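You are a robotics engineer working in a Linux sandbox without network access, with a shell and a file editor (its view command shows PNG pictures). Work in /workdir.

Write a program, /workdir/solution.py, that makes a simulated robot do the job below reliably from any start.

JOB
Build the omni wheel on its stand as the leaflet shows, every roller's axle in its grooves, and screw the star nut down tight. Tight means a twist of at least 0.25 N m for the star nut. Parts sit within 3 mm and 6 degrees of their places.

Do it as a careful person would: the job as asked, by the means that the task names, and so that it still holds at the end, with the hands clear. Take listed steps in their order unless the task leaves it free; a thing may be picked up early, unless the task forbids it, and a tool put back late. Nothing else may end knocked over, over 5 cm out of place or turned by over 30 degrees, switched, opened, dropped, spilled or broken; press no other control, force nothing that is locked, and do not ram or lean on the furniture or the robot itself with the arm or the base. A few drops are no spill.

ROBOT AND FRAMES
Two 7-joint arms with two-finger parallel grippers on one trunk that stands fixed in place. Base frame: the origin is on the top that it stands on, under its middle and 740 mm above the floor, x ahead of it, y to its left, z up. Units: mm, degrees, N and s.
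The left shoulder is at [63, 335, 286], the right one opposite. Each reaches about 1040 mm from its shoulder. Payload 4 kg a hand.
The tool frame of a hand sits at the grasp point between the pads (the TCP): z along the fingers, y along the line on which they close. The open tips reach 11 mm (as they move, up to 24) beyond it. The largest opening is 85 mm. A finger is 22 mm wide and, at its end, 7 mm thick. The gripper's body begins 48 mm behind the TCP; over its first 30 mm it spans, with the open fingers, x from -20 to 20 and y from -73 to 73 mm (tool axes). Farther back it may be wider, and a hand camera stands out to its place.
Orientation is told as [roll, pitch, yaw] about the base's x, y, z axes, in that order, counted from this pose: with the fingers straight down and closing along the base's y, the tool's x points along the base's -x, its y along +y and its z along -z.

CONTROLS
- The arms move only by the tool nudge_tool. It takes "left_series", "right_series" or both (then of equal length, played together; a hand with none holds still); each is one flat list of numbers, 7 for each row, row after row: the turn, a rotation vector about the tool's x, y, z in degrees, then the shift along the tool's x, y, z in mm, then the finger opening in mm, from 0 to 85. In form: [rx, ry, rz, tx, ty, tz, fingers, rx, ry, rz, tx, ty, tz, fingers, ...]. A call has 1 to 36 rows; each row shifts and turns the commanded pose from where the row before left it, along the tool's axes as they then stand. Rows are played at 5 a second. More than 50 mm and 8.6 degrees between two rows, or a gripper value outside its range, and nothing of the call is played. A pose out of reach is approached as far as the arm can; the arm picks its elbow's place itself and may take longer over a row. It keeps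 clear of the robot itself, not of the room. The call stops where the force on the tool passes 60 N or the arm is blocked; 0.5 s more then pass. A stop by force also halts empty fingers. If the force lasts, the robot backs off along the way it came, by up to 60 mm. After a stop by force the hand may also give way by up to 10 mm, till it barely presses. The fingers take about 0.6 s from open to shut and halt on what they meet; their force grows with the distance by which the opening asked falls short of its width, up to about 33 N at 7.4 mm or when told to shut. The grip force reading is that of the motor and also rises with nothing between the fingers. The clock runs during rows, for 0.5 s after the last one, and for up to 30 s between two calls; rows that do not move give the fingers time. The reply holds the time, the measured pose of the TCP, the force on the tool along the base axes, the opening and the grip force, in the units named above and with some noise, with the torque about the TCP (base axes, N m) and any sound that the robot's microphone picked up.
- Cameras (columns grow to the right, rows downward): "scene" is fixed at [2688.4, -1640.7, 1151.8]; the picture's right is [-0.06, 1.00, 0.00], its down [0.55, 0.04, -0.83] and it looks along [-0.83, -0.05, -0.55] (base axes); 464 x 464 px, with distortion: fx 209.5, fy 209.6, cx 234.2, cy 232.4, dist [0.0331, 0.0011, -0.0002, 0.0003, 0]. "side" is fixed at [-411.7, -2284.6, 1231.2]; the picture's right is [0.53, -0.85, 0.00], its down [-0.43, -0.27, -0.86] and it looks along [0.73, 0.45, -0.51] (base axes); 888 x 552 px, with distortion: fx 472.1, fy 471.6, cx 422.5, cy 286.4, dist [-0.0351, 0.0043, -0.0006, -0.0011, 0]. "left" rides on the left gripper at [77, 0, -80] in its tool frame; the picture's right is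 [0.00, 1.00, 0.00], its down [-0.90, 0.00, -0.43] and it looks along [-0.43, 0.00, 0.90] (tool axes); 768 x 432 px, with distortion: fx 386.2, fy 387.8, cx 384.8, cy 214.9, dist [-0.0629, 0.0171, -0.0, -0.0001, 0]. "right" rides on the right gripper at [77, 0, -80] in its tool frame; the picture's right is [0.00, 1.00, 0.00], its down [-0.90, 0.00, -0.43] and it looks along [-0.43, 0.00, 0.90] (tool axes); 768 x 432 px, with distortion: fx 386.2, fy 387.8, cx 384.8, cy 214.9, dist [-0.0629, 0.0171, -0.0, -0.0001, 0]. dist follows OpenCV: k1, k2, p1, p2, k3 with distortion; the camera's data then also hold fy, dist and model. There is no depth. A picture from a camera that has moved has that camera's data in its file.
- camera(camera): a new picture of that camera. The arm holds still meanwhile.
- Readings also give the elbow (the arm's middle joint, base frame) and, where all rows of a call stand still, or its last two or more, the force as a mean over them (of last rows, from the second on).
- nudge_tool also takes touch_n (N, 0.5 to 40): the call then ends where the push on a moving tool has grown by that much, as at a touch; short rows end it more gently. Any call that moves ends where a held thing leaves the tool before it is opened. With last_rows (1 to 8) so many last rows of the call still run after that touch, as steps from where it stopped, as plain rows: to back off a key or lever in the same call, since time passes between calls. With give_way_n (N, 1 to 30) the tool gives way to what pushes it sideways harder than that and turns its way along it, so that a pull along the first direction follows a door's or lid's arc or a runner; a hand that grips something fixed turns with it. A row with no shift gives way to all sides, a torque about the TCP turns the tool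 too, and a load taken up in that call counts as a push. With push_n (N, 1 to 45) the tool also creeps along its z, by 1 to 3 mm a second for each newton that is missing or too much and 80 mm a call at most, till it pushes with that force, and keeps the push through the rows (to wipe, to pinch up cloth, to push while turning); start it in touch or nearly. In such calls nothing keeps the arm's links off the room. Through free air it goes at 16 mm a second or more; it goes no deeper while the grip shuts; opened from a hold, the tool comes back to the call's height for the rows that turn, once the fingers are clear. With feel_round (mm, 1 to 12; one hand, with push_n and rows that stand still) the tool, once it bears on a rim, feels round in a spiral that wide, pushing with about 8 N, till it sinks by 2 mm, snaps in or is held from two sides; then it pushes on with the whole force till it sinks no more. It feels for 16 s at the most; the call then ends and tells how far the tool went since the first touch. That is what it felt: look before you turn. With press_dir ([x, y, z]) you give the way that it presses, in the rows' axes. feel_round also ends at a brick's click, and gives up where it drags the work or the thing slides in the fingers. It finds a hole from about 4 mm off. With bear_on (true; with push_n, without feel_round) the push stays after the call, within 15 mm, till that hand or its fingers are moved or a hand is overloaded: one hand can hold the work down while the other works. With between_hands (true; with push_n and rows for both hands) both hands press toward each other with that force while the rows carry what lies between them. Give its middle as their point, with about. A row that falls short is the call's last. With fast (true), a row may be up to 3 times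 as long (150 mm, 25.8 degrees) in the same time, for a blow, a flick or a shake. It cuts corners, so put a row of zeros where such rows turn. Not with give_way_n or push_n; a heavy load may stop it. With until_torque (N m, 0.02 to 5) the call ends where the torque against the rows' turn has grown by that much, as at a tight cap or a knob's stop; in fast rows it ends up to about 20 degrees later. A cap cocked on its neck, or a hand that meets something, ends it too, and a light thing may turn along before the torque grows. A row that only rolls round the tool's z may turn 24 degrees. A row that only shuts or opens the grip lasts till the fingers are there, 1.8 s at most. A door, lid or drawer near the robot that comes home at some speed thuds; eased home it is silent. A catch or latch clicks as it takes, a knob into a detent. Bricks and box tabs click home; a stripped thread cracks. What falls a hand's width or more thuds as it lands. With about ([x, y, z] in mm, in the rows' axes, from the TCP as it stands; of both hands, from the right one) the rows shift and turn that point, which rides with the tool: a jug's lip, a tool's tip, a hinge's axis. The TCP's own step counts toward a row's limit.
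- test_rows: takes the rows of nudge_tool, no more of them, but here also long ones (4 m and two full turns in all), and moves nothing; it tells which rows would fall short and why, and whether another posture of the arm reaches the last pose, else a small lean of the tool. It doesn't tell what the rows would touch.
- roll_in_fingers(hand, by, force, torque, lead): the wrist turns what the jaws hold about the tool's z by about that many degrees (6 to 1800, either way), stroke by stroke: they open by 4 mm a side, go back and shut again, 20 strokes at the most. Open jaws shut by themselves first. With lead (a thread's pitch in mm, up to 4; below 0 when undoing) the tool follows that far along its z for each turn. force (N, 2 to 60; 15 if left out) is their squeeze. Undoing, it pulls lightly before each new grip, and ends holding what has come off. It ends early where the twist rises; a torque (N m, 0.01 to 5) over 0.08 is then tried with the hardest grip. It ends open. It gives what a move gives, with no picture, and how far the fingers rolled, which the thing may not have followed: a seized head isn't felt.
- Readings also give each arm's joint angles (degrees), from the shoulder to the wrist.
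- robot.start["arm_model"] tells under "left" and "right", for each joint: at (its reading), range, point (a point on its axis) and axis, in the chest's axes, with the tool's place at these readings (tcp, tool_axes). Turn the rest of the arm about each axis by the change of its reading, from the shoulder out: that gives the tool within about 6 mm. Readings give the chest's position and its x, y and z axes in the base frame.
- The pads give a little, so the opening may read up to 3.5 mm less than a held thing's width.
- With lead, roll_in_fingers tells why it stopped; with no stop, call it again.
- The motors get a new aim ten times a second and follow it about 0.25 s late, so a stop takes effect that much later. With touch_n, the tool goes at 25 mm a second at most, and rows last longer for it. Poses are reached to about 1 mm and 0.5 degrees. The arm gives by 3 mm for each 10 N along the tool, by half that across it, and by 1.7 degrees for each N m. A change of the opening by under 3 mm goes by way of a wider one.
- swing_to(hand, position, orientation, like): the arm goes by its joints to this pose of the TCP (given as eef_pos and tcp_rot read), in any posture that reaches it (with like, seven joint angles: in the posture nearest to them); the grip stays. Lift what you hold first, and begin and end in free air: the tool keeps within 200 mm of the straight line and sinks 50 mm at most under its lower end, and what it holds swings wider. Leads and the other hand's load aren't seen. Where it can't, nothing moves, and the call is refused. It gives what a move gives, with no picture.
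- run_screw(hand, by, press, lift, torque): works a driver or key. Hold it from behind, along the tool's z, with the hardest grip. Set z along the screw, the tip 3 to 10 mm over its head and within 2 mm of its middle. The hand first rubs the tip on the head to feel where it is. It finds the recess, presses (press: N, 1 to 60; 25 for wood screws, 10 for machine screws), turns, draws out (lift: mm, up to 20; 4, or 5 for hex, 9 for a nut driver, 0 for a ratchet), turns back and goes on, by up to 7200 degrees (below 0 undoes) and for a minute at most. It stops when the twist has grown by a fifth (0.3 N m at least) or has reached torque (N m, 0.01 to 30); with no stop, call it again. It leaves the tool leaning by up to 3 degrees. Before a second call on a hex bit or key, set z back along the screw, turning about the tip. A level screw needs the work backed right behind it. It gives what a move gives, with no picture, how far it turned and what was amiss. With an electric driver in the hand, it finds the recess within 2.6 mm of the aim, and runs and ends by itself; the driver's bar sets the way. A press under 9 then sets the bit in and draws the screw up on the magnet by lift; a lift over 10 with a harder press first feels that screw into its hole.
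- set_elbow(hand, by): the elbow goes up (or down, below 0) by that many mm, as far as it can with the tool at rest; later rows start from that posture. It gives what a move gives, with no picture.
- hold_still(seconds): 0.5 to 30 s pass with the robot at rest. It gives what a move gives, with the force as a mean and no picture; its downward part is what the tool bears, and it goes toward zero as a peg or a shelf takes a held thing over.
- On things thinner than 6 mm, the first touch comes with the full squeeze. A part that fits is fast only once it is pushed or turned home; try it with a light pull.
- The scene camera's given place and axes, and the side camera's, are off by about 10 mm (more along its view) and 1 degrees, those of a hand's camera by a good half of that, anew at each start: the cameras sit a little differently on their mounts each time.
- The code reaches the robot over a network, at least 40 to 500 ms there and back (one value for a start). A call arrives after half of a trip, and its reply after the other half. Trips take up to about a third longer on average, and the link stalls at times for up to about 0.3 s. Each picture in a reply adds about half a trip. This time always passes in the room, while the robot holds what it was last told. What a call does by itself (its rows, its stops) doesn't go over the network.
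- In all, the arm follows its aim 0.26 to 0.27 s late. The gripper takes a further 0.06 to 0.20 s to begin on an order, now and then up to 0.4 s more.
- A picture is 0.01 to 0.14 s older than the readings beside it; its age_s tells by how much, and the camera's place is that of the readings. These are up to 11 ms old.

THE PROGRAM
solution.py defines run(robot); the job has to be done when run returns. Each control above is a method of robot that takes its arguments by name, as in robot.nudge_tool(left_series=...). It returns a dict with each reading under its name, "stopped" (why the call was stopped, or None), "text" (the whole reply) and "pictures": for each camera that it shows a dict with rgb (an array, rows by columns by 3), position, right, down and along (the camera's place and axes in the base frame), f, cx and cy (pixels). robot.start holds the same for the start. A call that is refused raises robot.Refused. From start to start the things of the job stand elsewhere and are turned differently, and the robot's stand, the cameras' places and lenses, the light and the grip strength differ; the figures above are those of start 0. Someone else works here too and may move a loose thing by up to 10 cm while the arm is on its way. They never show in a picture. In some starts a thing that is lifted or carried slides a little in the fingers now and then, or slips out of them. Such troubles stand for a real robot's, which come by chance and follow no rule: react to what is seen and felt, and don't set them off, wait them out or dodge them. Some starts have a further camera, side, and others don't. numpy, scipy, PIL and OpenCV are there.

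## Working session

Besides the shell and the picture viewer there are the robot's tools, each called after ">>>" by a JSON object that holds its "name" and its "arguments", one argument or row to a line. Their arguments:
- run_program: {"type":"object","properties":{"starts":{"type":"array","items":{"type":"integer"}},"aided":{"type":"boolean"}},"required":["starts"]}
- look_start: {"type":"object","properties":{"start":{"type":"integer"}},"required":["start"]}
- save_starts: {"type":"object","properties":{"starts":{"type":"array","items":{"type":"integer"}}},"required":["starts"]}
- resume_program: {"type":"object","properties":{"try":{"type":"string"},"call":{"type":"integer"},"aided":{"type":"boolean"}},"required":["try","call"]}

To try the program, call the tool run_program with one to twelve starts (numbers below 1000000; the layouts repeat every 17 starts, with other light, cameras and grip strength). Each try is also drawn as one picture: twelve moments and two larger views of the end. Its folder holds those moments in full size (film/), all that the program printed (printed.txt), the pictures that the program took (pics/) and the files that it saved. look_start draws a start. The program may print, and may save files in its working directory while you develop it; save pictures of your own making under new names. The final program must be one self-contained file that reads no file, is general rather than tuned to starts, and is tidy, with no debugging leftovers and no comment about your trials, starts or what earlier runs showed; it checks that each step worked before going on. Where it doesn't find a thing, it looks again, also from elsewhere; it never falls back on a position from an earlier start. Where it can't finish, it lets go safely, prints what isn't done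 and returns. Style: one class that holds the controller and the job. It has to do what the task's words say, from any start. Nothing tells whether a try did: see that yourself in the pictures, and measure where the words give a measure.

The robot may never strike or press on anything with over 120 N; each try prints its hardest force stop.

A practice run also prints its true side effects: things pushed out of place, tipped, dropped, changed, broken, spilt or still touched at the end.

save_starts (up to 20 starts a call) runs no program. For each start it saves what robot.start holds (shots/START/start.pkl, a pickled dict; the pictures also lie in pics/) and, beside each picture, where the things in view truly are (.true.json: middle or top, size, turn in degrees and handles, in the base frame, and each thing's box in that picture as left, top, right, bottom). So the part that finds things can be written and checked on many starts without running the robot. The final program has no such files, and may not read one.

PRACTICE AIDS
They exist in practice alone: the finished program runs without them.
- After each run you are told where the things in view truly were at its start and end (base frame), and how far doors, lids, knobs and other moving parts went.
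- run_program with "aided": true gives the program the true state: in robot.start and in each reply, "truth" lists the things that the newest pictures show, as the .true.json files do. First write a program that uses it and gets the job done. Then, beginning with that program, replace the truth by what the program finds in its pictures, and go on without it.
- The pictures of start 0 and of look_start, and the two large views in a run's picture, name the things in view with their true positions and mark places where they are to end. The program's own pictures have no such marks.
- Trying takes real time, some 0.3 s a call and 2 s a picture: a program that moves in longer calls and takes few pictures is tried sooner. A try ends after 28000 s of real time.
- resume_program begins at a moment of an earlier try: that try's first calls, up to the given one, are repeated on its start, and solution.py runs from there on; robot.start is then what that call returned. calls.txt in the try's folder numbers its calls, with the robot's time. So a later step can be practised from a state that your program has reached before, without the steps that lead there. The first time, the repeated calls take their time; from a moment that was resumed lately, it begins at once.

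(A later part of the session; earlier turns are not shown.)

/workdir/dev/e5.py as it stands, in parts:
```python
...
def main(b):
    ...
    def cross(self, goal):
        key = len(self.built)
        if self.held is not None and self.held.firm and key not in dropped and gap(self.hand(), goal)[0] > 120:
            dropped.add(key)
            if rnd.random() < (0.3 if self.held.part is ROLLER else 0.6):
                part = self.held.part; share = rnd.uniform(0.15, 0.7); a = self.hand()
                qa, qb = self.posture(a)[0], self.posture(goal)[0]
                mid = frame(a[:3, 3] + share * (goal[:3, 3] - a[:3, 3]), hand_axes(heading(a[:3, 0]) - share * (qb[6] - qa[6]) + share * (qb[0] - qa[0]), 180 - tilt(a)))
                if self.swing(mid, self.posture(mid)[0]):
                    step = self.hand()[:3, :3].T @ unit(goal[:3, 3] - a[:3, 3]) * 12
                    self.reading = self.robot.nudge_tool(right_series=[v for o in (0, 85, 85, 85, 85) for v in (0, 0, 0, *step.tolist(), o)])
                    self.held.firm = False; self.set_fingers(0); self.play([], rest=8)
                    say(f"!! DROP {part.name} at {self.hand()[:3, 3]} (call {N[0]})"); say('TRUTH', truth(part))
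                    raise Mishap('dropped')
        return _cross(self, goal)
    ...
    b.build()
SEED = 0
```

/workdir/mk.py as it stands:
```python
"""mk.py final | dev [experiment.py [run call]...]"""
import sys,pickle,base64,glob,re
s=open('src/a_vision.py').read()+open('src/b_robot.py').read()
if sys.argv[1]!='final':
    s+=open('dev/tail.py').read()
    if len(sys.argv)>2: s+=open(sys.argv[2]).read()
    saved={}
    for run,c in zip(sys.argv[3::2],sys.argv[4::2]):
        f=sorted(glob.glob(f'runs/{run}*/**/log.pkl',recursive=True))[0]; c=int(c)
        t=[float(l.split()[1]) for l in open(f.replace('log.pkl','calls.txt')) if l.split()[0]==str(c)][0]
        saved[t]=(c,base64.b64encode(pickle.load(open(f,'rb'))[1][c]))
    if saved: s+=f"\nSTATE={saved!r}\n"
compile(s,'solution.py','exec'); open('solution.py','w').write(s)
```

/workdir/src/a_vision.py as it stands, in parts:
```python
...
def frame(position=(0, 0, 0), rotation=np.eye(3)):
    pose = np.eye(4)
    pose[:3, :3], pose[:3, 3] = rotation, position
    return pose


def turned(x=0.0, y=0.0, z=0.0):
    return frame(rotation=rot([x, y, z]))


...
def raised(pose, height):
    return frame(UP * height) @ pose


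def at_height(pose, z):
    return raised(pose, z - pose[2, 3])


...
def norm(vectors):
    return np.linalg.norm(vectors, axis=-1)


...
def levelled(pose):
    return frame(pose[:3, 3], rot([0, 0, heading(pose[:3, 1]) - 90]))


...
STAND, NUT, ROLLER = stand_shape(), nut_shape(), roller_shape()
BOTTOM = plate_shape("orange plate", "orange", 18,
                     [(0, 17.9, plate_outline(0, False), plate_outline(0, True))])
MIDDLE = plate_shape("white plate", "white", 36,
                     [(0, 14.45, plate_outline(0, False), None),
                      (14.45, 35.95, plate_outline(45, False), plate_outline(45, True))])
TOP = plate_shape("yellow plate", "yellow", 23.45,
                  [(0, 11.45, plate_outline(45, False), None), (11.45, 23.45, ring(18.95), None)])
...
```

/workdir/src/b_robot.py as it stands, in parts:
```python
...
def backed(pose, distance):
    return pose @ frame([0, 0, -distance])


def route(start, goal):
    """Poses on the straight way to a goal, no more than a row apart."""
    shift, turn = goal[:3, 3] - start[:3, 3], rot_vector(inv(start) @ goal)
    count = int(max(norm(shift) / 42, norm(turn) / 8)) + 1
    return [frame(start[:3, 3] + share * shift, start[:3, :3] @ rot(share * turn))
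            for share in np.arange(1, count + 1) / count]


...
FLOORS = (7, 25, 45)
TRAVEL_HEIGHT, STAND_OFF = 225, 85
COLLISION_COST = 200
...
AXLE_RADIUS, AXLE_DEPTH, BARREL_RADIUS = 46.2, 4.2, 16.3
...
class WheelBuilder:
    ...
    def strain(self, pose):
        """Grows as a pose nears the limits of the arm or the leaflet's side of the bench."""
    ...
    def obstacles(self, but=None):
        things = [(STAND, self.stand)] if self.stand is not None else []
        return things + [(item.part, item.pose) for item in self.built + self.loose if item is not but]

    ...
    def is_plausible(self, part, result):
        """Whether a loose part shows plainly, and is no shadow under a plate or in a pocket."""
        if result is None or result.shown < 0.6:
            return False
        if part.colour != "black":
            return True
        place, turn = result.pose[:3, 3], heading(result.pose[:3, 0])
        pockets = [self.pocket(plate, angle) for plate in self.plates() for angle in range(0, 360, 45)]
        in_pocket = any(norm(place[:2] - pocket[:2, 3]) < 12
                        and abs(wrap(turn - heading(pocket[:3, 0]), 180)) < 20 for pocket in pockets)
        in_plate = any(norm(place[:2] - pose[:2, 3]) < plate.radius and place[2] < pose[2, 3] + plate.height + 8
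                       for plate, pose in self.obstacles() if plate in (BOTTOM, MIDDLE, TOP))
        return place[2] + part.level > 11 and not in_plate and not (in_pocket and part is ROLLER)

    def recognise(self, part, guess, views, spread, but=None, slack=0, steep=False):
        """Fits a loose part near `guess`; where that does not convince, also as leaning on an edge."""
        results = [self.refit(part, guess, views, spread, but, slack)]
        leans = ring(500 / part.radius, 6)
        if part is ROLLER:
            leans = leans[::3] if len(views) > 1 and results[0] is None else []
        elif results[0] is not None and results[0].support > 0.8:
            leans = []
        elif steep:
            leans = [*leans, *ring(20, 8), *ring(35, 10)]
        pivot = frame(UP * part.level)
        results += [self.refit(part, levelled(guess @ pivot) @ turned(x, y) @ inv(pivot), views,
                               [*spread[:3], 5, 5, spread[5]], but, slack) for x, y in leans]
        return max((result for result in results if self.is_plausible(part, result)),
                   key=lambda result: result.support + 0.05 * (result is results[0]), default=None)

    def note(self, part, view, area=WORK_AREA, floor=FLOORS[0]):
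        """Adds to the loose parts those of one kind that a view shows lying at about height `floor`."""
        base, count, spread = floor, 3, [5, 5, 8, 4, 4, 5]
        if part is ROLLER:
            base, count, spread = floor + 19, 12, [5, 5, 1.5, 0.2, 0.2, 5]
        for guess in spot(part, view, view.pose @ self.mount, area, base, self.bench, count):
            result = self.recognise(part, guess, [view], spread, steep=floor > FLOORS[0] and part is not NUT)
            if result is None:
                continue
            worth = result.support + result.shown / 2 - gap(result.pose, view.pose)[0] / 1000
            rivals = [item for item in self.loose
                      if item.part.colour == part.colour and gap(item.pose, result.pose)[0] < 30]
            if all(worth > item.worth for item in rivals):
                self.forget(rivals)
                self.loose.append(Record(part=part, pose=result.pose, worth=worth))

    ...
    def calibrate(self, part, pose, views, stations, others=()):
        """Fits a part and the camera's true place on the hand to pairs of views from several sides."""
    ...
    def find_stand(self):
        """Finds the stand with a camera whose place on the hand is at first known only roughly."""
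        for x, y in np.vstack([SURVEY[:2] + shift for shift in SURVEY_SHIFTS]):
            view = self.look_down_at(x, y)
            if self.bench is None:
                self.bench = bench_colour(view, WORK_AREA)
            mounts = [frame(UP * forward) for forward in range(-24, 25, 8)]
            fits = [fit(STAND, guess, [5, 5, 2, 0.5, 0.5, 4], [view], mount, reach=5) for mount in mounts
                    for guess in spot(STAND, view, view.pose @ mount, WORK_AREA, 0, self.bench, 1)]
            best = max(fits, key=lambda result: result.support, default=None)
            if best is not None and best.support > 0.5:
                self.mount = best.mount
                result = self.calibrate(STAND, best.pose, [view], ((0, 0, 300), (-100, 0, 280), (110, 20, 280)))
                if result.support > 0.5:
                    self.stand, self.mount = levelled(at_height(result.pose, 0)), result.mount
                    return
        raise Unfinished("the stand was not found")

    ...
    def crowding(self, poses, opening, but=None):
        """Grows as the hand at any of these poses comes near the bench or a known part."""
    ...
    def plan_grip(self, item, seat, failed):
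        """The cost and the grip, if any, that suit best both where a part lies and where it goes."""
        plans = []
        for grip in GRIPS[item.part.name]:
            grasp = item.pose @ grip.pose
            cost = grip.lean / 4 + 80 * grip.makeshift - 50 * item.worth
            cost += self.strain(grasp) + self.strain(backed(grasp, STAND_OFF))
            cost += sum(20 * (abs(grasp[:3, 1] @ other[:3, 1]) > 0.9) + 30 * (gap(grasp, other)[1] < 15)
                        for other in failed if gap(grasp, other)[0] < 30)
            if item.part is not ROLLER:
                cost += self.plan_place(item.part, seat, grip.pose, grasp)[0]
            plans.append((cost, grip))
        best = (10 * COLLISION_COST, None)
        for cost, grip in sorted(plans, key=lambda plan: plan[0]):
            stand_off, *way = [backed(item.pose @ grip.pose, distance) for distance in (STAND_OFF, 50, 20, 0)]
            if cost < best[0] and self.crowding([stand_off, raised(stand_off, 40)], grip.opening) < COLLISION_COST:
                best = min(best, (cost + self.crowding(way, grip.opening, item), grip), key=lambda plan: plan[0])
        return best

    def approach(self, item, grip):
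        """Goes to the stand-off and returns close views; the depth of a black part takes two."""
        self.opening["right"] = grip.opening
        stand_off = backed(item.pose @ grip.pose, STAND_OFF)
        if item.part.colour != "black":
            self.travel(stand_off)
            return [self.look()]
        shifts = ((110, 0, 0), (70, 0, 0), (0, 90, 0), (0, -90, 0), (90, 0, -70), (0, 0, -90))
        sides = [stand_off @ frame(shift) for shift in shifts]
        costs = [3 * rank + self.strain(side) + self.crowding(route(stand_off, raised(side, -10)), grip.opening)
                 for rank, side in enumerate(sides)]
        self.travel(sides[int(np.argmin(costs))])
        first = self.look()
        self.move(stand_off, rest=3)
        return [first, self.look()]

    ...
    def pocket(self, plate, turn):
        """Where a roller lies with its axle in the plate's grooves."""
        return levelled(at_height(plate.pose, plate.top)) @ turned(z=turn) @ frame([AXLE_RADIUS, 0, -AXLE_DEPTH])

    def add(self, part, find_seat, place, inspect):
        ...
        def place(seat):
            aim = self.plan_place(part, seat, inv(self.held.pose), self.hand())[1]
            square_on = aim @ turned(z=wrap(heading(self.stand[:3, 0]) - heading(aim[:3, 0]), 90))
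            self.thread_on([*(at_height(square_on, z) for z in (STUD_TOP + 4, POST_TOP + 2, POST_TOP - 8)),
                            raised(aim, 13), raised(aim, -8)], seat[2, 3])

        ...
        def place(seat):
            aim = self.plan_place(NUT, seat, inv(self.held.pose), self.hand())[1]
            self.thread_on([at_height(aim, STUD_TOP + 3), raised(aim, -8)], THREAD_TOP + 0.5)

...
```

```bash
cd /workdir && python3 - <<'E'
p='src/b_robot.py'; s=open(p).read()
def rep(a,b,n=1):
    global s
    assert s.count(a)==n,(a,s.count(a)); s=s.replace(a,b)
rep('''        in_plate = any(norm(place[:2] - pose[:2, 3]) < plate.radius and place[2] < pose[2, 3] + plate.height + 8
                       for plate, pose in self.obstacles() if plate in (BOTTOM, MIDDLE, TOP))
''','''        in_plate = any(norm(place[:2] - pose[:2, 3]) < plate.radius
                       and place[2] < pose[2, 3] + plate.height + 8
                       for plate, pose in self.obstacles() if plate in (BOTTOM, MIDDLE, TOP))
''')
rep('''            result = self.recognise(part, guess, [view], spread, steep=floor > FLOORS[0] and part is not NUT)
''','''            result = self.recognise(part, guess, [view], spread, steep=floor > FLOORS[0])
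''')
rep('''        elif steep:
''','''        elif steep and part is not NUT:
''')
rep('''                result = self.calibrate(STAND, best.pose, [view], ((0, 0, 300), (-100, 0, 280), (110, 20, 280)))
''','''                stations = (0, 0, 300), (-100, 0, 280), (110, 20, 280)
                result = self.calibrate(STAND, best.pose, [view], stations)
''')
rep('''            stand_off, *way = [backed(item.pose @ grip.pose, distance) for distance in (STAND_OFF, 50, 20, 0)]
            if cost < best[0] and self.crowding([stand_off, raised(stand_off, 40)], grip.opening) < COLLISION_COST:
                best = min(best, (cost + self.crowding(way, grip.opening, item), grip), key=lambda plan: plan[0])
        return best
''','''            if cost >= best[0]:
                break
            stand_off, *way = [backed(item.pose @ grip.pose, back) for back in (STAND_OFF, 50, 20, 0)]
            if self.crowding([stand_off, raised(stand_off, 40)], grip.opening) < COLLISION_COST:
                cost += self.crowding(way, grip.opening, item)
                best = min(best, (cost, grip), key=lambda plan: plan[0])
        return best
''')
rep('''        costs = [3 * rank + self.strain(side) + self.crowding(route(stand_off, raised(side, -10)), grip.opening)
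                 for rank, side in enumerate(sides)]
''','''        costs = [self.strain(side) + self.crowding(route(stand_off, raised(side, -10)), grip.opening)
                 + 3 * rank for rank, side in enumerate(sides)]
''')
rep('''        return levelled(at_height(plate.pose, plate.top)) @ turned(z=turn) @ frame([AXLE_RADIUS, 0, -AXLE_DEPTH])
''','''        top = levelled(at_height(plate.pose, plate.top))
        return top @ turned(z=turn) @ frame([AXLE_RADIUS, 0, -AXLE_DEPTH])
''')
open(p,'w').write(s)
E
sed -i 's/^SEED = 0/SEED = 7/; s/rnd.uniform(0.15, 0.7)/rnd.uniform(0.1, 0.85)/; s/(0.3 if self.held.part is ROLLER else 0.6)/(0.35 if self.held.part is ROLLER else 0.6)/; s/self.held.firm and key/self.held.firm and not self.held.grip.makeshift and key/' dev/e5.py && python3 mk.py dev dev/e5.py
```

```text
(no output)
```

>>> {"name": "run_program", "arguments": {
  "starts": [1,2,4,5,6,8,10,11,12,14,15,16],
  "aided": true
}}

```text
start 1: the program ran to its end; ended at 1272 s after 612 calls; force stops 0; side effects: none; picture: runs/024_start1/film.png
truly, at the start (base frame, mm): wheel stand middle [513.0, -94.0, 69.0], turned -164.0 degrees; rubber roller middle [210.0, -123.0, 29.0], turned -4.0 degrees; rubber roller middle [206.0, -183.0, 29.0], turned -4.0 degrees; rubber roller middle [202.0, -243.0, 29.0], turned -4.0 degrees; rubber roller middle [199.0, -303.0, 29.0], turned -4.0 degrees; rubber roller middle [312.0, -129.0, 29.0], turned -4.0 degrees; rubber roller middle [308.0, -189.0, 29.0], turned -4.0 degrees; rubber roller middle [304.0, -249.0, 29.0], turned -4.0 degrees; rubber roller middle [301.0, -309.0, 29.0], turned -4.0 degrees; wheel plate middle [492.0, -312.0, 9.0], turned 25.0 degrees; wheel plate middle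 [679.0, -307.0, 28.0], turned -39.0 degrees; wheel plate middle [891.0, -242.0, 22.0], turned -115.0 degrees; star nut middle [702.0, -29.0, 14.0], turned -91.0 degrees; omni wheel leaflet middle [436.0, 124.0, 133.0], turned 5.0 degrees; omni wheel parts board middle [770.0, -188.0, 5.0], turned 0.0 degrees
truly, at the end (base frame, mm): wheel stand middle [513.0, -94.0, 69.0], turned -164.0 degrees; rubber roller middle [209.0, -123.0, 29.0], turned -3.0 degrees; rubber roller middle [206.0, -183.0, 29.0], turned -3.0 degrees; rubber roller middle [202.0, -243.0, 29.0], turned -3.0 degrees; rubber roller middle [198.0, -303.0, 29.0], turned -3.0 degrees; rubber roller middle [492.0, -313.0, 16.0], turned 116.0 degrees; rubber roller middle [557.0, -81.0, 63.0], turned 107.0 degrees; rubber roller middle [304.0, -249.0, 29.0], turned -3.0 degrees; rubber roller middle [300.0, -309.0, 29.0], turned -3.0 degrees; wheel plate middle [512.0, -94.0, 51.0], turned -74.0 degrees; wheel plate middle [679.0, -307.0, 28.0], turned -39.0 degrees; wheel plate middle [891.0, -242.0, 22.0], turned -115.0 degrees; star nut middle [702.0, -29.0, 14.0], turned -91.0 degrees; omni wheel parts board middle [255.0, -215.0, 16.0], turned -3.0 degrees; omni wheel leaflet middle [436.0, 124.0, 133.0], turned 5.0 degrees
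truly, parts that move: brown mailer left inner wall turns from 90 (shut) to 0 (open) degrees: 0 at the start, 0 to 0 on the way, 0 at the end
Stopped because the roller does not go into its place. Not done: the lower rollers, the white plate, the upper rollers, the yellow plate, putting the star nut on, tightening the star nut.
calls 612 real 1979 cpu 186

start 2: the program ran to its end; ended at 1325 s after 560 calls; force stops 0; side effects: omni roller3 on the floor; picture: runs/024_start2/film.png
truly, at the start (base frame, mm): wheel stand middle [523.0, -105.0, 69.0], turned 3.0 degrees; rubber roller middle [193.0, -118.0, 29.0], turned 2.0 degrees; rubber roller middle [195.0, -178.0, 29.0], turned 2.0 degrees; rubber roller middle [198.0, -238.0, 29.0], turned 2.0 degrees; rubber roller middle [200.0, -298.0, 29.0], turned 2.0 degrees; rubber roller middle [295.0, -114.0, 29.0], turned 2.0 degrees; rubber roller middle [297.0, -174.0, 29.0], turned 2.0 degrees; rubber roller middle [300.0, -234.0, 29.0], turned 2.0 degrees; rubber roller middle [302.0, -294.0, 29.0], turned 2.0 degrees; wheel plate middle [490.0, -274.0, 9.0], turned -146.0 degrees; wheel plate middle [689.0, -136.0, 28.0], turned -8.0 degrees; wheel plate middle [865.0, -330.0, 22.0], turned -85.0 degrees; star nut middle [643.0, -324.0, 20.0], turned 48.0 degrees; omni wheel leaflet middle [526.0, 132.0, 133.0], turned -14.0 degrees; omni wheel parts board middle [247.0, -205.0, 16.0], turned 2.0 degrees; omni wheel parts board middle [762.0, -213.0, 5.0], turned -2.0 degrees
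truly, at the end (base frame, mm): wheel stand middle [523.0, -105.0, 69.0], turned 3.0 degrees; rubber roller middle [491.0, -139.0, 92.0], turned -43.0 degrees; rubber roller middle [555.0, -71.0, 92.0], turned 137.0 degrees; rubber roller middle [489.0, -74.0, 92.0], turned -132.0 degrees; rubber roller middle [157.0, -1568.0, -724.0], turned -73.0 degrees; rubber roller middle [477.0, -107.0, 56.0], turned -87.0 degrees; rubber roller middle [520.0, -59.0, 56.0], turned -177.0 degrees; rubber roller middle [569.0, -103.0, 56.0], turned 93.0 degrees; rubber roller middle [525.0, -152.0, 56.0], turned 3.0 degrees; wheel plate middle [523.0, -105.0, 51.0], turned -177.0 degrees; wheel plate middle [523.0, -105.0, 78.0], turned 2.0 degrees; wheel plate middle [865.0, -330.0, 22.0], turned -85.0 degrees; star nut middle [643.0, -324.0, 20.0], turned 48.0 degrees; omni wheel parts board middle [762.0, -213.0, 5.0], turned -2.0 degrees; omni wheel leaflet middle [526.0, 132.0, 133.0], turned -14.0 degrees; omni wheel parts board middle [247.0, -205.0, 16.0], turned 2.0 degrees
truly, parts that move: brown mailer left inner wall turns from 90 (shut) to 0 (open) degrees: 0 at the start, 0 to 0 on the way, 0 at the end
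Stopped because no roller was found within reach. Not done: the upper rollers, the yellow plate, putting the star nut on, tightening the star nut.
calls 560 real 2080 cpu 222

start 4: the program ran to its end; ended at 1446 s after 604 calls; force stops 0; side effects: none; picture: runs/024_start4/film.png
truly, at the start (base frame, mm): wheel stand middle [491.0, -139.0, 69.0], turned 0.0 degrees; rubber roller middle [208.0, -93.0, 29.0], turned -1.0 degrees; rubber roller middle [207.0, -153.0, 29.0], turned -1.0 degrees; rubber roller middle [205.0, -213.0, 29.0], turned -1.0 degrees; rubber roller middle [204.0, -273.0, 29.0], turned -1.0 degrees; rubber roller middle [310.0, -96.0, 29.0], turned -1.0 degrees; rubber roller middle [309.0, -156.0, 29.0], turned -1.0 degrees; rubber roller middle [307.0, -216.0, 29.0], turned -1.0 degrees; rubber roller middle [306.0, -276.0, 29.0], turned -1.0 degrees; wheel plate middle [677.0, -313.0, 19.0], turned 101.0 degrees; wheel plate middle [739.0, -121.0, 28.0], turned -56.0 degrees; wheel plate middle [954.0, -123.0, 22.0], turned -165.0 degrees; star nut middle [973.0, -276.0, 12.0], turned 125.0 degrees; omni wheel leaflet middle [420.0, 119.0, 133.0], turned -10.0 degrees; omni wheel parts board middle [257.0, -184.0, 16.0], turned -1.0 degrees
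truly, at the end (base frame, mm): wheel stand middle [491.0, -139.0, 69.0], turned 0.0 degrees; rubber roller middle [458.0, -108.0, 92.0], turned -135.0 degrees; rubber roller middle [524.0, -107.0, 92.0], turned 136.0 degrees; rubber roller middle [458.0, -173.0, 92.0], turned -44.0 degrees; rubber roller middle [523.0, -172.0, 92.0], turned 45.0 degrees; rubber roller middle [491.0, -93.0, 56.0], turned 180.0 degrees; rubber roller middle [445.0, -139.0, 56.0], turned -90.0 degrees; rubber roller middle [537.0, -140.0, 56.0], turned 90.0 degrees; rubber roller middle [491.0, -186.0, 56.0], turned 0.0 degrees; wheel plate middle [491.0, -140.0, 51.0], turned 90.0 degrees; wheel plate middle [491.0, -140.0, 78.0], turned 1.0 degrees; wheel plate middle [491.0, -140.0, 108.0], turned -179.0 degrees; star nut middle [491.0, -139.0, 129.0], turned 68.0 degrees; omni wheel leaflet middle [420.0, 119.0, 133.0], turned -10.0 degrees; omni wheel parts board middle [256.0, -184.0, 16.0], turned -1.0 degrees; omni wheel parts board middle [814.0, -178.0, 5.0], turned -1.0 degrees
truly, parts that move: brown mailer left inner wall turns from 90 (shut) to 0 (open) degrees: 0 at the start, 0 to 0 on the way, 0 at the end
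calls 604 real 2704 cpu 195

start 5: the program ran to its end; ended at 1549 s after 638 calls; force stops 0; side effects: none; picture: runs/024_start5/film.png
truly, at the start (base frame, mm): wheel stand middle [511.0, -254.0, 69.0], turned 163.0 degrees; rubber roller middle [188.0, -127.0, 29.0], turned 9.0 degrees; rubber roller middle [198.0, -186.0, 29.0], turned 9.0 degrees; rubber roller middle [207.0, -245.0, 29.0], turned 9.0 degrees; rubber roller middle [217.0, -304.0, 29.0], turned 9.0 degrees; rubber roller middle [289.0, -110.0, 29.0], turned 9.0 degrees; rubber roller middle [298.0, -169.0, 29.0], turned 9.0 degrees; rubber roller middle [308.0, -229.0, 29.0], turned 9.0 degrees; rubber roller middle [318.0, -288.0, 29.0], turned 9.0 degrees; wheel plate middle [689.0, -333.0, 19.0], turned 91.0 degrees; wheel plate middle [705.0, -124.0, 28.0], turned -5.0 degrees; wheel plate middle [883.0, -155.0, 22.0], turned 82.0 degrees; star nut middle [816.0, -20.0, 10.0], turned 50.0 degrees; omni wheel leaflet middle [518.0, 85.0, 133.0], turned 2.0 degrees; omni wheel parts board middle [253.0, -207.0, 16.0], turned 9.0 degrees
truly, at the end (base frame, mm): wheel stand middle [511.0, -254.0, 69.0], turned 163.0 degrees; rubber roller middle [555.0, -268.0, 56.0], turned 73.0 degrees; rubber roller middle [488.0, -214.0, 92.0], turned -151.0 degrees; rubber roller middle [470.0, -276.0, 92.0], turned -62.0 degrees; rubber roller middle [533.0, -296.0, 92.0], turned -151.0 degrees; rubber roller middle [467.0, -241.0, 56.0], turned -107.0 degrees; rubber roller middle [524.0, -211.0, 56.0], turned 163.0 degrees; rubber roller middle [551.0, -233.0, 92.0], turned -61.0 degrees; rubber roller middle [498.0, -299.0, 56.0], turned -17.0 degrees; wheel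 plate middle [511.0, -254.0, 51.0], turned 73.0 degrees; wheel plate middle [511.0, -255.0, 78.0], turned -17.0 degrees; wheel plate middle [511.0, -254.0, 108.0], turned -17.0 degrees; star nut middle [511.0, -254.0, 129.0], turned -39.0 degrees; omni wheel parts board middle [252.0, -207.0, 16.0], turned 9.0 degrees; omni wheel leaflet middle [518.0, 85.0, 133.0], turned 2.0 degrees; omni wheel parts board middle [781.0, -197.0, 5.0], turned 1.0 degrees
calls 637 real 2913 cpu 224

start 6: the program ran to its end; ended at 756 s after 329 calls; force stops 0; side effects: none; picture: runs/024_start6/film.png
truly, at the start (base frame, mm): wheel stand middle [498.0, -121.0, 69.0], turned 164.0 degrees; rubber roller middle [185.0, -101.0, 29.0], turned 7.0 degrees; rubber roller middle [192.0, -161.0, 29.0], turned 7.0 degrees; rubber roller middle [199.0, -220.0, 29.0], turned 7.0 degrees; rubber roller middle [206.0, -280.0, 29.0], turned 7.0 degrees; rubber roller middle [286.0, -89.0, 29.0], turned 7.0 degrees; rubber roller middle [293.0, -149.0, 29.0], turned 7.0 degrees; rubber roller middle [300.0, -208.0, 29.0], turned 7.0 degrees; rubber roller middle [307.0, -268.0, 29.0], turned 7.0 degrees; wheel plate middle [749.0, -325.0, 19.0], turned -114.0 degrees; wheel plate middle [719.0, -117.0, 28.0], turned -10.0 degrees; wheel plate middle [882.0, -62.0, 22.0], turned 78.0 degrees; star nut middle [539.0, -251.0, 10.0], turned 176.0 degrees; omni wheel leaflet middle [530.0, 153.0, 133.0], turned 18.0 degrees; omni wheel parts board middle [246.0, -184.0, 16.0], turned 7.0 degrees
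truly, at the end (base frame, mm): wheel stand middle [498.0, -121.0, 69.0], turned 164.0 degrees; rubber roller middle [183.0, -102.0, 29.0], turned 7.0 degrees; rubber roller middle [190.0, -161.0, 29.0], turned 7.0 degrees; rubber roller middle [197.0, -221.0, 29.0], turned 7.0 degrees; rubber roller middle [204.0, -280.0, 29.0], turned 7.0 degrees; rubber roller middle [485.0, -164.0, 56.0], turned 165.0 degrees; rubber roller middle [454.0, -109.0, 56.0], turned -106.0 degrees; rubber roller middle [510.0, -76.0, 56.0], turned 164.0 degrees; rubber roller middle [543.0, -133.0, 56.0], turned 75.0 degrees; wheel plate middle [498.0, -121.0, 51.0], turned -105.0 degrees; wheel plate middle [619.0, -34.0, 24.0], turned -99.0 degrees; wheel plate middle [882.0, -62.0, 22.0], turned 78.0 degrees; star nut middle [516.0, -250.0, 10.0], turned -152.0 degrees; omni wheel leaflet middle [530.0, 153.0, 133.0], turned 18.0 degrees; omni wheel parts board middle [244.0, -185.0, 16.0], turned 7.0 degrees
Stopped because no white plate was found within reach. Not done: the white plate, the upper rollers, the yellow plate, putting the star nut on, tightening the star nut.
calls 327 real 1294 cpu 149

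start 8: the program ran to its end; ended at 1160 s after 524 calls; force stops 0; side effects: none; picture: runs/024_start8/film.png
truly, at the start (base frame, mm): wheel stand middle [499.0, -92.0, 69.0], turned 98.0 degrees; rubber roller middle [211.0, -135.0, 29.0], turned 1.0 degrees; rubber roller middle [212.0, -195.0, 29.0], turned 1.0 degrees; rubber roller middle [213.0, -255.0, 29.0], turned 1.0 degrees; rubber roller middle [214.0, -315.0, 29.0], turned 1.0 degrees; rubber roller middle [313.0, -133.0, 29.0], turned 1.0 degrees; rubber roller middle [314.0, -193.0, 29.0], turned 1.0 degrees; rubber roller middle [315.0, -253.0, 29.0], turned 1.0 degrees; rubber roller middle [316.0, -313.0, 29.0], turned 1.0 degrees; wheel plate middle [610.0, -296.0, 17.0], turned -85.0 degrees; wheel plate middle [745.0, -89.0, 28.0], turned 142.0 degrees; wheel plate middle [922.0, -85.0, 22.0], turned -79.0 degrees; star nut middle [751.0, -310.0, 20.0], turned -48.0 degrees; omni wheel leaflet middle [473.0, 137.0, 133.0], turned 3.0 degrees; omni wheel parts board middle [263.0, -223.0, 16.0], turned 1.0 degrees; omni wheel parts board middle [775.0, -177.0, 5.0], turned -2.0 degrees
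truly, at the end (base frame, mm): wheel stand middle [499.0, -92.0, 69.0], turned 98.0 degrees; rubber roller middle [211.0, -135.0, 29.0], turned 1.0 degrees; rubber roller middle [212.0, -195.0, 29.0], turned 1.0 degrees; rubber roller middle [213.0, -255.0, 29.0], turned 1.0 degrees; rubber roller middle [214.0, -314.0, 29.0], turned 1.0 degrees; rubber roller middle [612.0, -68.0, 16.0], turned 86.0 degrees; rubber roller middle [521.0, -89.0, 76.0], turned 95.0 degrees; rubber roller middle [315.0, -253.0, 29.0], turned 1.0 degrees; rubber roller middle [316.0, -313.0, 29.0], turned 1.0 degrees; wheel plate middle [498.0, -91.0, 51.0], turned -172.0 degrees; wheel plate middle [745.0, -89.0, 28.0], turned 142.0 degrees; wheel plate middle [922.0, -85.0, 22.0], turned -79.0 degrees; star nut middle [751.0, -310.0, 20.0], turned -48.0 degrees; omni wheel leaflet middle [473.0, 137.0, 133.0], turned 3.0 degrees; omni wheel parts board middle [263.0, -223.0, 16.0], turned 1.0 degrees
Stopped because the roller does not go into its place. Not done: the lower rollers, the white plate, the upper rollers, the yellow plate, putting the star nut on, tightening the star nut.
calls 524 real 1776 cpu 177

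start 10: the program ran to its end; ended at 1580 s after 703 calls; force stops 0; side effects: omni roller5 on the floor; picture: runs/024_start10/film.png
truly, at the start (base frame, mm): wheel stand middle [508.0, -276.0, 69.0], turned 147.0 degrees; rubber roller middle [225.0, -109.0, 29.0], turned -11.0 degrees; rubber roller middle [214.0, -168.0, 29.0], turned -11.0 degrees; rubber roller middle [203.0, -227.0, 29.0], turned -11.0 degrees; rubber roller middle [191.0, -286.0, 29.0], turned -11.0 degrees; rubber roller middle [325.0, -129.0, 29.0], turned -11.0 degrees; rubber roller middle [314.0, -188.0, 29.0], turned -11.0 degrees; rubber roller middle [303.0, -247.0, 29.0], turned -11.0 degrees; rubber roller middle [291.0, -306.0, 29.0], turned -11.0 degrees; wheel plate middle [701.0, -240.0, 19.0], turned 7.0 degrees; wheel plate middle [693.0, -90.0, 28.0], turned -3.0 degrees; wheel plate middle [922.0, -120.0, 21.0], turned 138.0 degrees; star nut middle [834.0, -296.0, 20.0], turned 41.0 degrees; omni wheel leaflet middle [526.0, 148.0, 133.0], turned 3.0 degrees; omni wheel parts board middle [772.0, -161.0, 5.0], turned 3.0 degrees; omni wheel parts board middle [258.0, -207.0, 16.0], turned -11.0 degrees
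truly, at the end (base frame, mm): wheel stand middle [508.0, -276.0, 69.0], turned 147.0 degrees; rubber roller middle [547.0, -301.0, 56.0], turned 58.0 degrees; rubber roller middle [519.0, -321.0, 92.0], turned 12.0 degrees; rubber roller middle [498.0, -232.0, 92.0], turned -167.0 degrees; rubber roller middle [464.0, -287.0, 92.0], turned -77.0 degrees; rubber roller middle [469.0, -251.0, 56.0], turned 58.0 degrees; rubber roller middle [161.0, -783.0, -724.0], turned 68.0 degrees; rubber roller middle [533.0, -237.0, 56.0], turned 147.0 degrees; rubber roller middle [484.0, -316.0, 56.0], turned -33.0 degrees; wheel plate middle [508.0, -276.0, 51.0], turned 58.0 degrees; wheel plate middle [508.0, -276.0, 78.0], turned -32.0 degrees; wheel plate middle [922.0, -120.0, 21.0], turned 138.0 degrees; star nut middle [834.0, -296.0, 20.0], turned 41.0 degrees; omni wheel parts board middle [258.0, -204.0, 16.0], turned -11.0 degrees; omni wheel leaflet middle [526.0, 148.0, 133.0], turned 3.0 degrees; omni wheel parts board middle [772.0, -161.0, 5.0], turned 3.0 degrees
truly, parts that move: brown mailer left inner wall turns from 90 (shut) to 0 (open) degrees: 0 at the start, 0 to 0 on the way, 0 at the end; brown mailer left lid wing turns from 90 (shut) to 0 (open) degrees: 0 at the start, 0 to 0 on the way, 0 at the end; brown mailer left front ear turns from 90 (shut) to 0 (open) degrees: -0 at the start, -0 to -0 on the way, -0 at the end
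Stopped because no roller was found within reach. Not done: the upper rollers, the yellow plate, putting the star nut on, tightening the star nut.
calls 703 real 2511 cpu 339

start 11: the program ran to its end; ended at 1089 s after 543 calls; force stops 0; side effects: none; picture: runs/024_start11/film.png
truly, at the start (base frame, mm): wheel stand middle [502.0, -115.0, 69.0], turned 138.0 degrees; rubber roller middle [215.0, -125.0, 29.0], turned -9.0 degrees; rubber roller middle [205.0, -184.0, 29.0], turned -9.0 degrees; rubber roller middle [196.0, -244.0, 29.0], turned -9.0 degrees; rubber roller middle [186.0, -303.0, 29.0], turned -9.0 degrees; rubber roller middle [316.0, -141.0, 29.0], turned -9.0 degrees; rubber roller middle [306.0, -201.0, 29.0], turned -9.0 degrees; rubber roller middle [297.0, -260.0, 29.0], turned -9.0 degrees; rubber roller middle [287.0, -319.0, 29.0], turned -9.0 degrees; wheel plate middle [737.0, -296.0, 19.0], turned -112.0 degrees; wheel plate middle [704.0, -94.0, 28.0], turned -4.0 degrees; wheel plate middle [873.0, -43.0, 22.0], turned 132.0 degrees; star nut middle [576.0, -257.0, 10.0], turned -69.0 degrees; omni wheel leaflet middle [474.0, 140.0, 133.0], turned -10.0 degrees; omni wheel parts board middle [782.0, -166.0, 5.0], turned 2.0 degrees; omni wheel parts board middle [251.0, -221.0, 16.0], turned -9.0 degrees
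truly, at the end (base frame, mm): wheel stand middle [502.0, -115.0, 69.0], turned 138.0 degrees; rubber roller middle [215.0, -125.0, 29.0], turned -9.0 degrees; rubber roller middle [205.0, -184.0, 29.0], turned -9.0 degrees; rubber roller middle [196.0, -244.0, 29.0], turned -9.0 degrees; rubber roller middle [186.0, -303.0, 29.0], turned -9.0 degrees; rubber roller middle [736.0, -297.0, 26.0], turned 158.0 degrees; rubber roller middle [532.0, -82.0, 63.0], turned -42.0 degrees; rubber roller middle [297.0, -260.0, 29.0], turned -9.0 degrees; rubber roller middle [287.0, -319.0, 29.0], turned -9.0 degrees; wheel plate middle [502.0, -115.0, 51.0], turned -42.0 degrees; wheel plate middle [704.0, -94.0, 28.0], turned -4.0 degrees; wheel plate middle [873.0, -43.0, 22.0], turned 132.0 degrees; star nut middle [573.0, -265.0, 10.0], turned -73.0 degrees; omni wheel leaflet middle [474.0, 140.0, 133.0], turned -10.0 degrees; omni wheel parts board middle [251.0, -221.0, 16.0], turned -9.0 degrees
truly, parts that move: brown mailer left lid wing turns from 90 (shut) to 0 (open) degrees: 0 at the start, 0 to 0 on the way, 0 at the end; brown mailer left back ear turns from 90 (shut) to 0 (open) degrees: 0 at the start, 0 to 0 on the way, 0 at the end
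Stopped because the roller does not go into its place. Not done: the lower rollers, the white plate, the upper rollers, the yellow plate, putting the star nut on, tightening the star nut.
calls 543 real 1781 cpu 175

start 12: the program ran to its end; ended at 1151 s after 481 calls; force stops 0; side effects: none; picture: runs/024_start12/film.png
truly, at the start (base frame, mm): wheel stand middle [486.0, -283.0, 69.0], turned -8.0 degrees; rubber roller middle [187.0, -132.0, 29.0], turned 11.0 degrees; rubber roller middle [199.0, -191.0, 29.0], turned 11.0 degrees; rubber roller middle [210.0, -250.0, 29.0], turned 11.0 degrees; rubber roller middle [221.0, -309.0, 29.0], turned 11.0 degrees; rubber roller middle [288.0, -113.0, 29.0], turned 11.0 degrees; rubber roller middle [299.0, -172.0, 29.0], turned 11.0 degrees; rubber roller middle [310.0, -231.0, 29.0], turned 11.0 degrees; rubber roller middle [321.0, -290.0, 29.0], turned 11.0 degrees; wheel plate middle [672.0, -290.0, 19.0], turned -128.0 degrees; wheel plate middle [506.0, -88.0, 18.0], turned 56.0 degrees; wheel plate middle [855.0, -179.0, 22.0], turned 106.0 degrees; star nut middle [867.0, -337.0, 20.0], turned 5.0 degrees; omni wheel leaflet middle [505.0, 156.0, 133.0], turned 5.0 degrees; omni wheel parts board middle [254.0, -210.0, 16.0], turned 11.0 degrees
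truly, at the end (base frame, mm): wheel stand middle [486.0, -283.0, 69.0], turned -8.0 degrees; rubber roller middle [532.0, -290.0, 56.0], turned 82.0 degrees; rubber roller middle [200.0, -191.0, 29.0], turned 11.0 degrees; rubber roller middle [211.0, -250.0, 29.0], turned 11.0 degrees; rubber roller middle [222.0, -309.0, 29.0], turned 11.0 degrees; rubber roller middle [440.0, -277.0, 56.0], turned -98.0 degrees; rubber roller middle [493.0, -238.0, 56.0], turned 172.0 degrees; rubber roller middle [481.0, -330.0, 56.0], turned -8.0 degrees; rubber roller middle [330.0, -360.0, 16.0], turned 68.0 degrees; wheel plate middle [486.0, -283.0, 51.0], turned -98.0 degrees; wheel plate middle [674.0, -290.0, 28.0], turned -83.0 degrees; wheel plate middle [855.0, -179.0, 22.0], turned 106.0 degrees; star nut middle [867.0, -337.0, 20.0], turned 5.0 degrees; omni wheel parts board middle [793.0, -188.0, 5.0], turned -5.0 degrees; omni wheel leaflet middle [505.0, 156.0, 133.0], turned 5.0 degrees
Stopped because no white plate was found within reach. Not done: the white plate, the upper rollers, the yellow plate, putting the star nut on, tightening the star nut.
calls 481 real 1911 cpu 210

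start 14: the program ran to its end; ended at 1231 s after 488 calls; force stops 0; side effects: none; picture: runs/024_start14/film.png
truly, at the start (base frame, mm): wheel stand middle [501.0, -209.0, 69.0], turned 120.0 degrees; rubber roller middle [208.0, -123.0, 29.0], turned -1.0 degrees; rubber roller middle [207.0, -183.0, 29.0], turned -1.0 degrees; rubber roller middle [207.0, -243.0, 29.0], turned -1.0 degrees; rubber roller middle [206.0, -303.0, 29.0], turned -1.0 degrees; rubber roller middle [310.0, -124.0, 29.0], turned -1.0 degrees; rubber roller middle [309.0, -184.0, 29.0], turned -1.0 degrees; rubber roller middle [309.0, -244.0, 29.0], turned -1.0 degrees; rubber roller middle [308.0, -304.0, 29.0], turned -1.0 degrees; wheel plate middle [716.0, -263.0, 19.0], turned -97.0 degrees; wheel plate middle [689.0, -113.0, 28.0], turned -3.0 degrees; wheel plate middle [864.0, -47.0, 22.0], turned -71.0 degrees; star nut middle [906.0, -188.0, 20.0], turned -147.0 degrees; omni wheel leaflet middle [457.0, 118.0, 133.0], turned 10.0 degrees; omni wheel parts board middle [768.0, -185.0, 5.0], turned 3.0 degrees
truly, at the end (base frame, mm): wheel stand middle [501.0, -209.0, 69.0], turned 120.0 degrees; rubber roller middle [716.0, -266.0, 26.0], turned 173.0 degrees; rubber roller middle [207.0, -183.0, 29.0], turned -1.0 degrees; rubber roller middle [206.0, -243.0, 29.0], turned -1.0 degrees; rubber roller middle [206.0, -303.0, 29.0], turned 0.0 degrees; rubber roller middle [477.0, -170.0, 56.0], turned -146.0 degrees; rubber roller middle [465.0, -74.0, 16.0], turned -68.0 degrees; rubber roller middle [539.0, -182.0, 56.0], turned 124.0 degrees; rubber roller middle [456.0, -238.0, 37.0], turned -178.0 degrees; wheel plate middle [501.0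, -209.0, 51.0], turned -146.0 degrees; wheel plate middle [689.0, -113.0, 28.0], turned -3.0 degrees; wheel plate middle [864.0, -47.0, 22.0], turned -71.0 degrees; star nut middle [906.0, -188.0, 20.0], turned -147.0 degrees; omni wheel parts board middle [258.0, -212.0, 16.0], turned -1.0 degrees; omni wheel leaflet middle [457.0, 118.0, 133.0], turned 10.0 degrees
truly, parts that move: brown mailer left inner wall turns from 90 (shut) to 0 (open) degrees: 0 at the start, 0 to 0 on the way, 0 at the end
Stopped because the roller does not go into its place. Not done: the lower rollers, the white plate, the upper rollers, the yellow plate, putting the star nut on, tightening the star nut.
calls 488 real 1912 cpu 196

start 15: the program ran to its end; ended at 288 s after 104 calls; force stops 0; side effects: none; picture: runs/024_start15/film.png
truly, at the start (base frame, mm): wheel stand middle [510.0, -138.0, 69.0], turned 0.0 degrees; rubber roller middle [237.0, -105.0, 29.0], turned -15.0 degrees; rubber roller middle [222.0, -163.0, 29.0], turned -15.0 degrees; rubber roller middle [206.0, -220.0, 29.0], turned -15.0 degrees; rubber roller middle [190.0, -278.0, 29.0], turned -15.0 degrees; rubber roller middle [336.0, -132.0, 29.0], turned -15.0 degrees; rubber roller middle [320.0, -190.0, 29.0], turned -15.0 degrees; rubber roller middle [304.0, -248.0, 29.0], turned -15.0 degrees; rubber roller middle [288.0, -305.0, 29.0], turned -15.0 degrees; wheel plate middle [691.0, -301.0, 19.0], turned 73.0 degrees; wheel plate middle [694.0, -122.0, 28.0], turned -7.0 degrees; wheel plate middle [883.0, -135.0, 22.0], turned 38.0 degrees; star nut middle [532.0, -264.0, 10.0], turned -167.0 degrees; omni wheel leaflet middle [495.0, 97.0, 133.0], turned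 -4.0 degrees; omni wheel parts board middle [263.0, -204.0, 16.0], turned -15.0 degrees
truly, at the end (base frame, mm): wheel stand middle [510.0, -138.0, 69.0], turned 0.0 degrees; rubber roller middle [237.0, -105.0, 29.0], turned -15.0 degrees; rubber roller middle [222.0, -163.0, 29.0], turned -15.0 degrees; rubber roller middle [206.0, -220.0, 29.0], turned -15.0 degrees; rubber roller middle [190.0, -278.0, 29.0], turned -15.0 degrees; rubber roller middle [336.0, -132.0, 29.0], turned -15.0 degrees; rubber roller middle [320.0, -190.0, 29.0], turned -15.0 degrees; rubber roller middle [304.0, -248.0, 29.0], turned -15.0 degrees; rubber roller middle [288.0, -305.0, 29.0], turned -15.0 degrees; wheel plate middle [541.0, -174.0, 71.0], turned 67.0 degrees; wheel plate middle [694.0, -122.0, 28.0], turned -7.0 degrees; wheel plate middle [883.0, -135.0, 22.0], turned 38.0 degrees; star nut middle [532.0, -264.0, 10.0], turned -167.0 degrees; omni wheel leaflet middle [495.0, 97.0, 133.0], turned -4.0 degrees; omni wheel parts board middle [263.0, -204.0, 16.0], turned -15.0 degrees
Stopped because no orange plate was found within reach. Not done: the orange plate, the lower rollers, the white plate, the upper rollers, the yellow plate, putting the star nut on, tightening the star nut.
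calls 104 real 670 cpu 136

start 16: the program ran to its end; ended at 1264 s after 598 calls; force stops 0; side effects: none; picture: runs/024_start16/film.png
truly, at the start (base frame, mm): wheel stand middle [517.0, -185.0, 69.0], turned 162.0 degrees; rubber roller middle [201.0, -143.0, 29.0], turned 15.0 degrees; rubber roller middle [216.0, -201.0, 29.0], turned 15.0 degrees; rubber roller middle [231.0, -259.0, 29.0], turned 15.0 degrees; rubber roller middle [246.0, -317.0, 29.0], turned 15.0 degrees; rubber roller middle [299.0, -117.0, 29.0], turned 15.0 degrees; rubber roller middle [315.0, -175.0, 29.0], turned 15.0 degrees; rubber roller middle [330.0, -233.0, 29.0], turned 15.0 degrees; rubber roller middle [345.0, -291.0, 29.0], turned 15.0 degrees; wheel plate middle [721.0, -334.0, 19.0], turned -96.0 degrees; wheel plate middle [710.0, -126.0, 28.0], turned -10.0 degrees; wheel plate middle [894.0, -140.0, 22.0], turned -89.0 degrees; star nut middle [837.0, -377.0, 10.0], turned 120.0 degrees; omni wheel leaflet middle [535.0, 121.0, 133.0], turned -3.0 degrees; omni wheel parts board middle [273.0, -216.0, 16.0], turned 15.0 degrees; omni wheel parts board middle [780.0, -206.0, 5.0], turned -4.0 degrees
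truly, at the end (base frame, mm): wheel stand middle [526.0, -103.0, 69.0], turned 158.0 degrees; rubber roller middle [201.0, -143.0, 29.0], turned 15.0 degrees; rubber roller middle [216.0, -201.0, 29.0], turned 15.0 degrees; rubber roller middle [231.0, -259.0, 29.0], turned 15.0 degrees; rubber roller middle [246.0, -317.0, 29.0], turned 15.0 degrees; rubber roller middle [300.0, -117.0, 29.0], turned 15.0 degrees; rubber roller middle [719.0, -337.0, 26.0], turned 175.0 degrees; rubber roller middle [544.0, -62.0, 63.0], turned 157.0 degrees; rubber roller middle [345.0, -291.0, 29.0], turned 15.0 degrees; wheel plate middle [526.0, -103.0, 51.0], turned -112.0 degrees; wheel plate middle [710.0, -126.0, 28.0], turned -10.0 degrees; wheel plate middle [894.0, -140.0, 22.0], turned -89.0 degrees; star nut middle [837.0, -377.0, 10.0], turned 120.0 degrees; omni wheel parts board middle [273.0, -216.0, 16.0], turned 15.0 degrees; omni wheel leaflet middle [535.0, 121.0, 133.0], turned -3.0 degrees
Stopped because the roller does not go into its place. Not done: the lower rollers, the white plate, the upper rollers, the yellow plate, putting the star nut on, tightening the star nut.
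calls 598 real 2034 cpu 234
```

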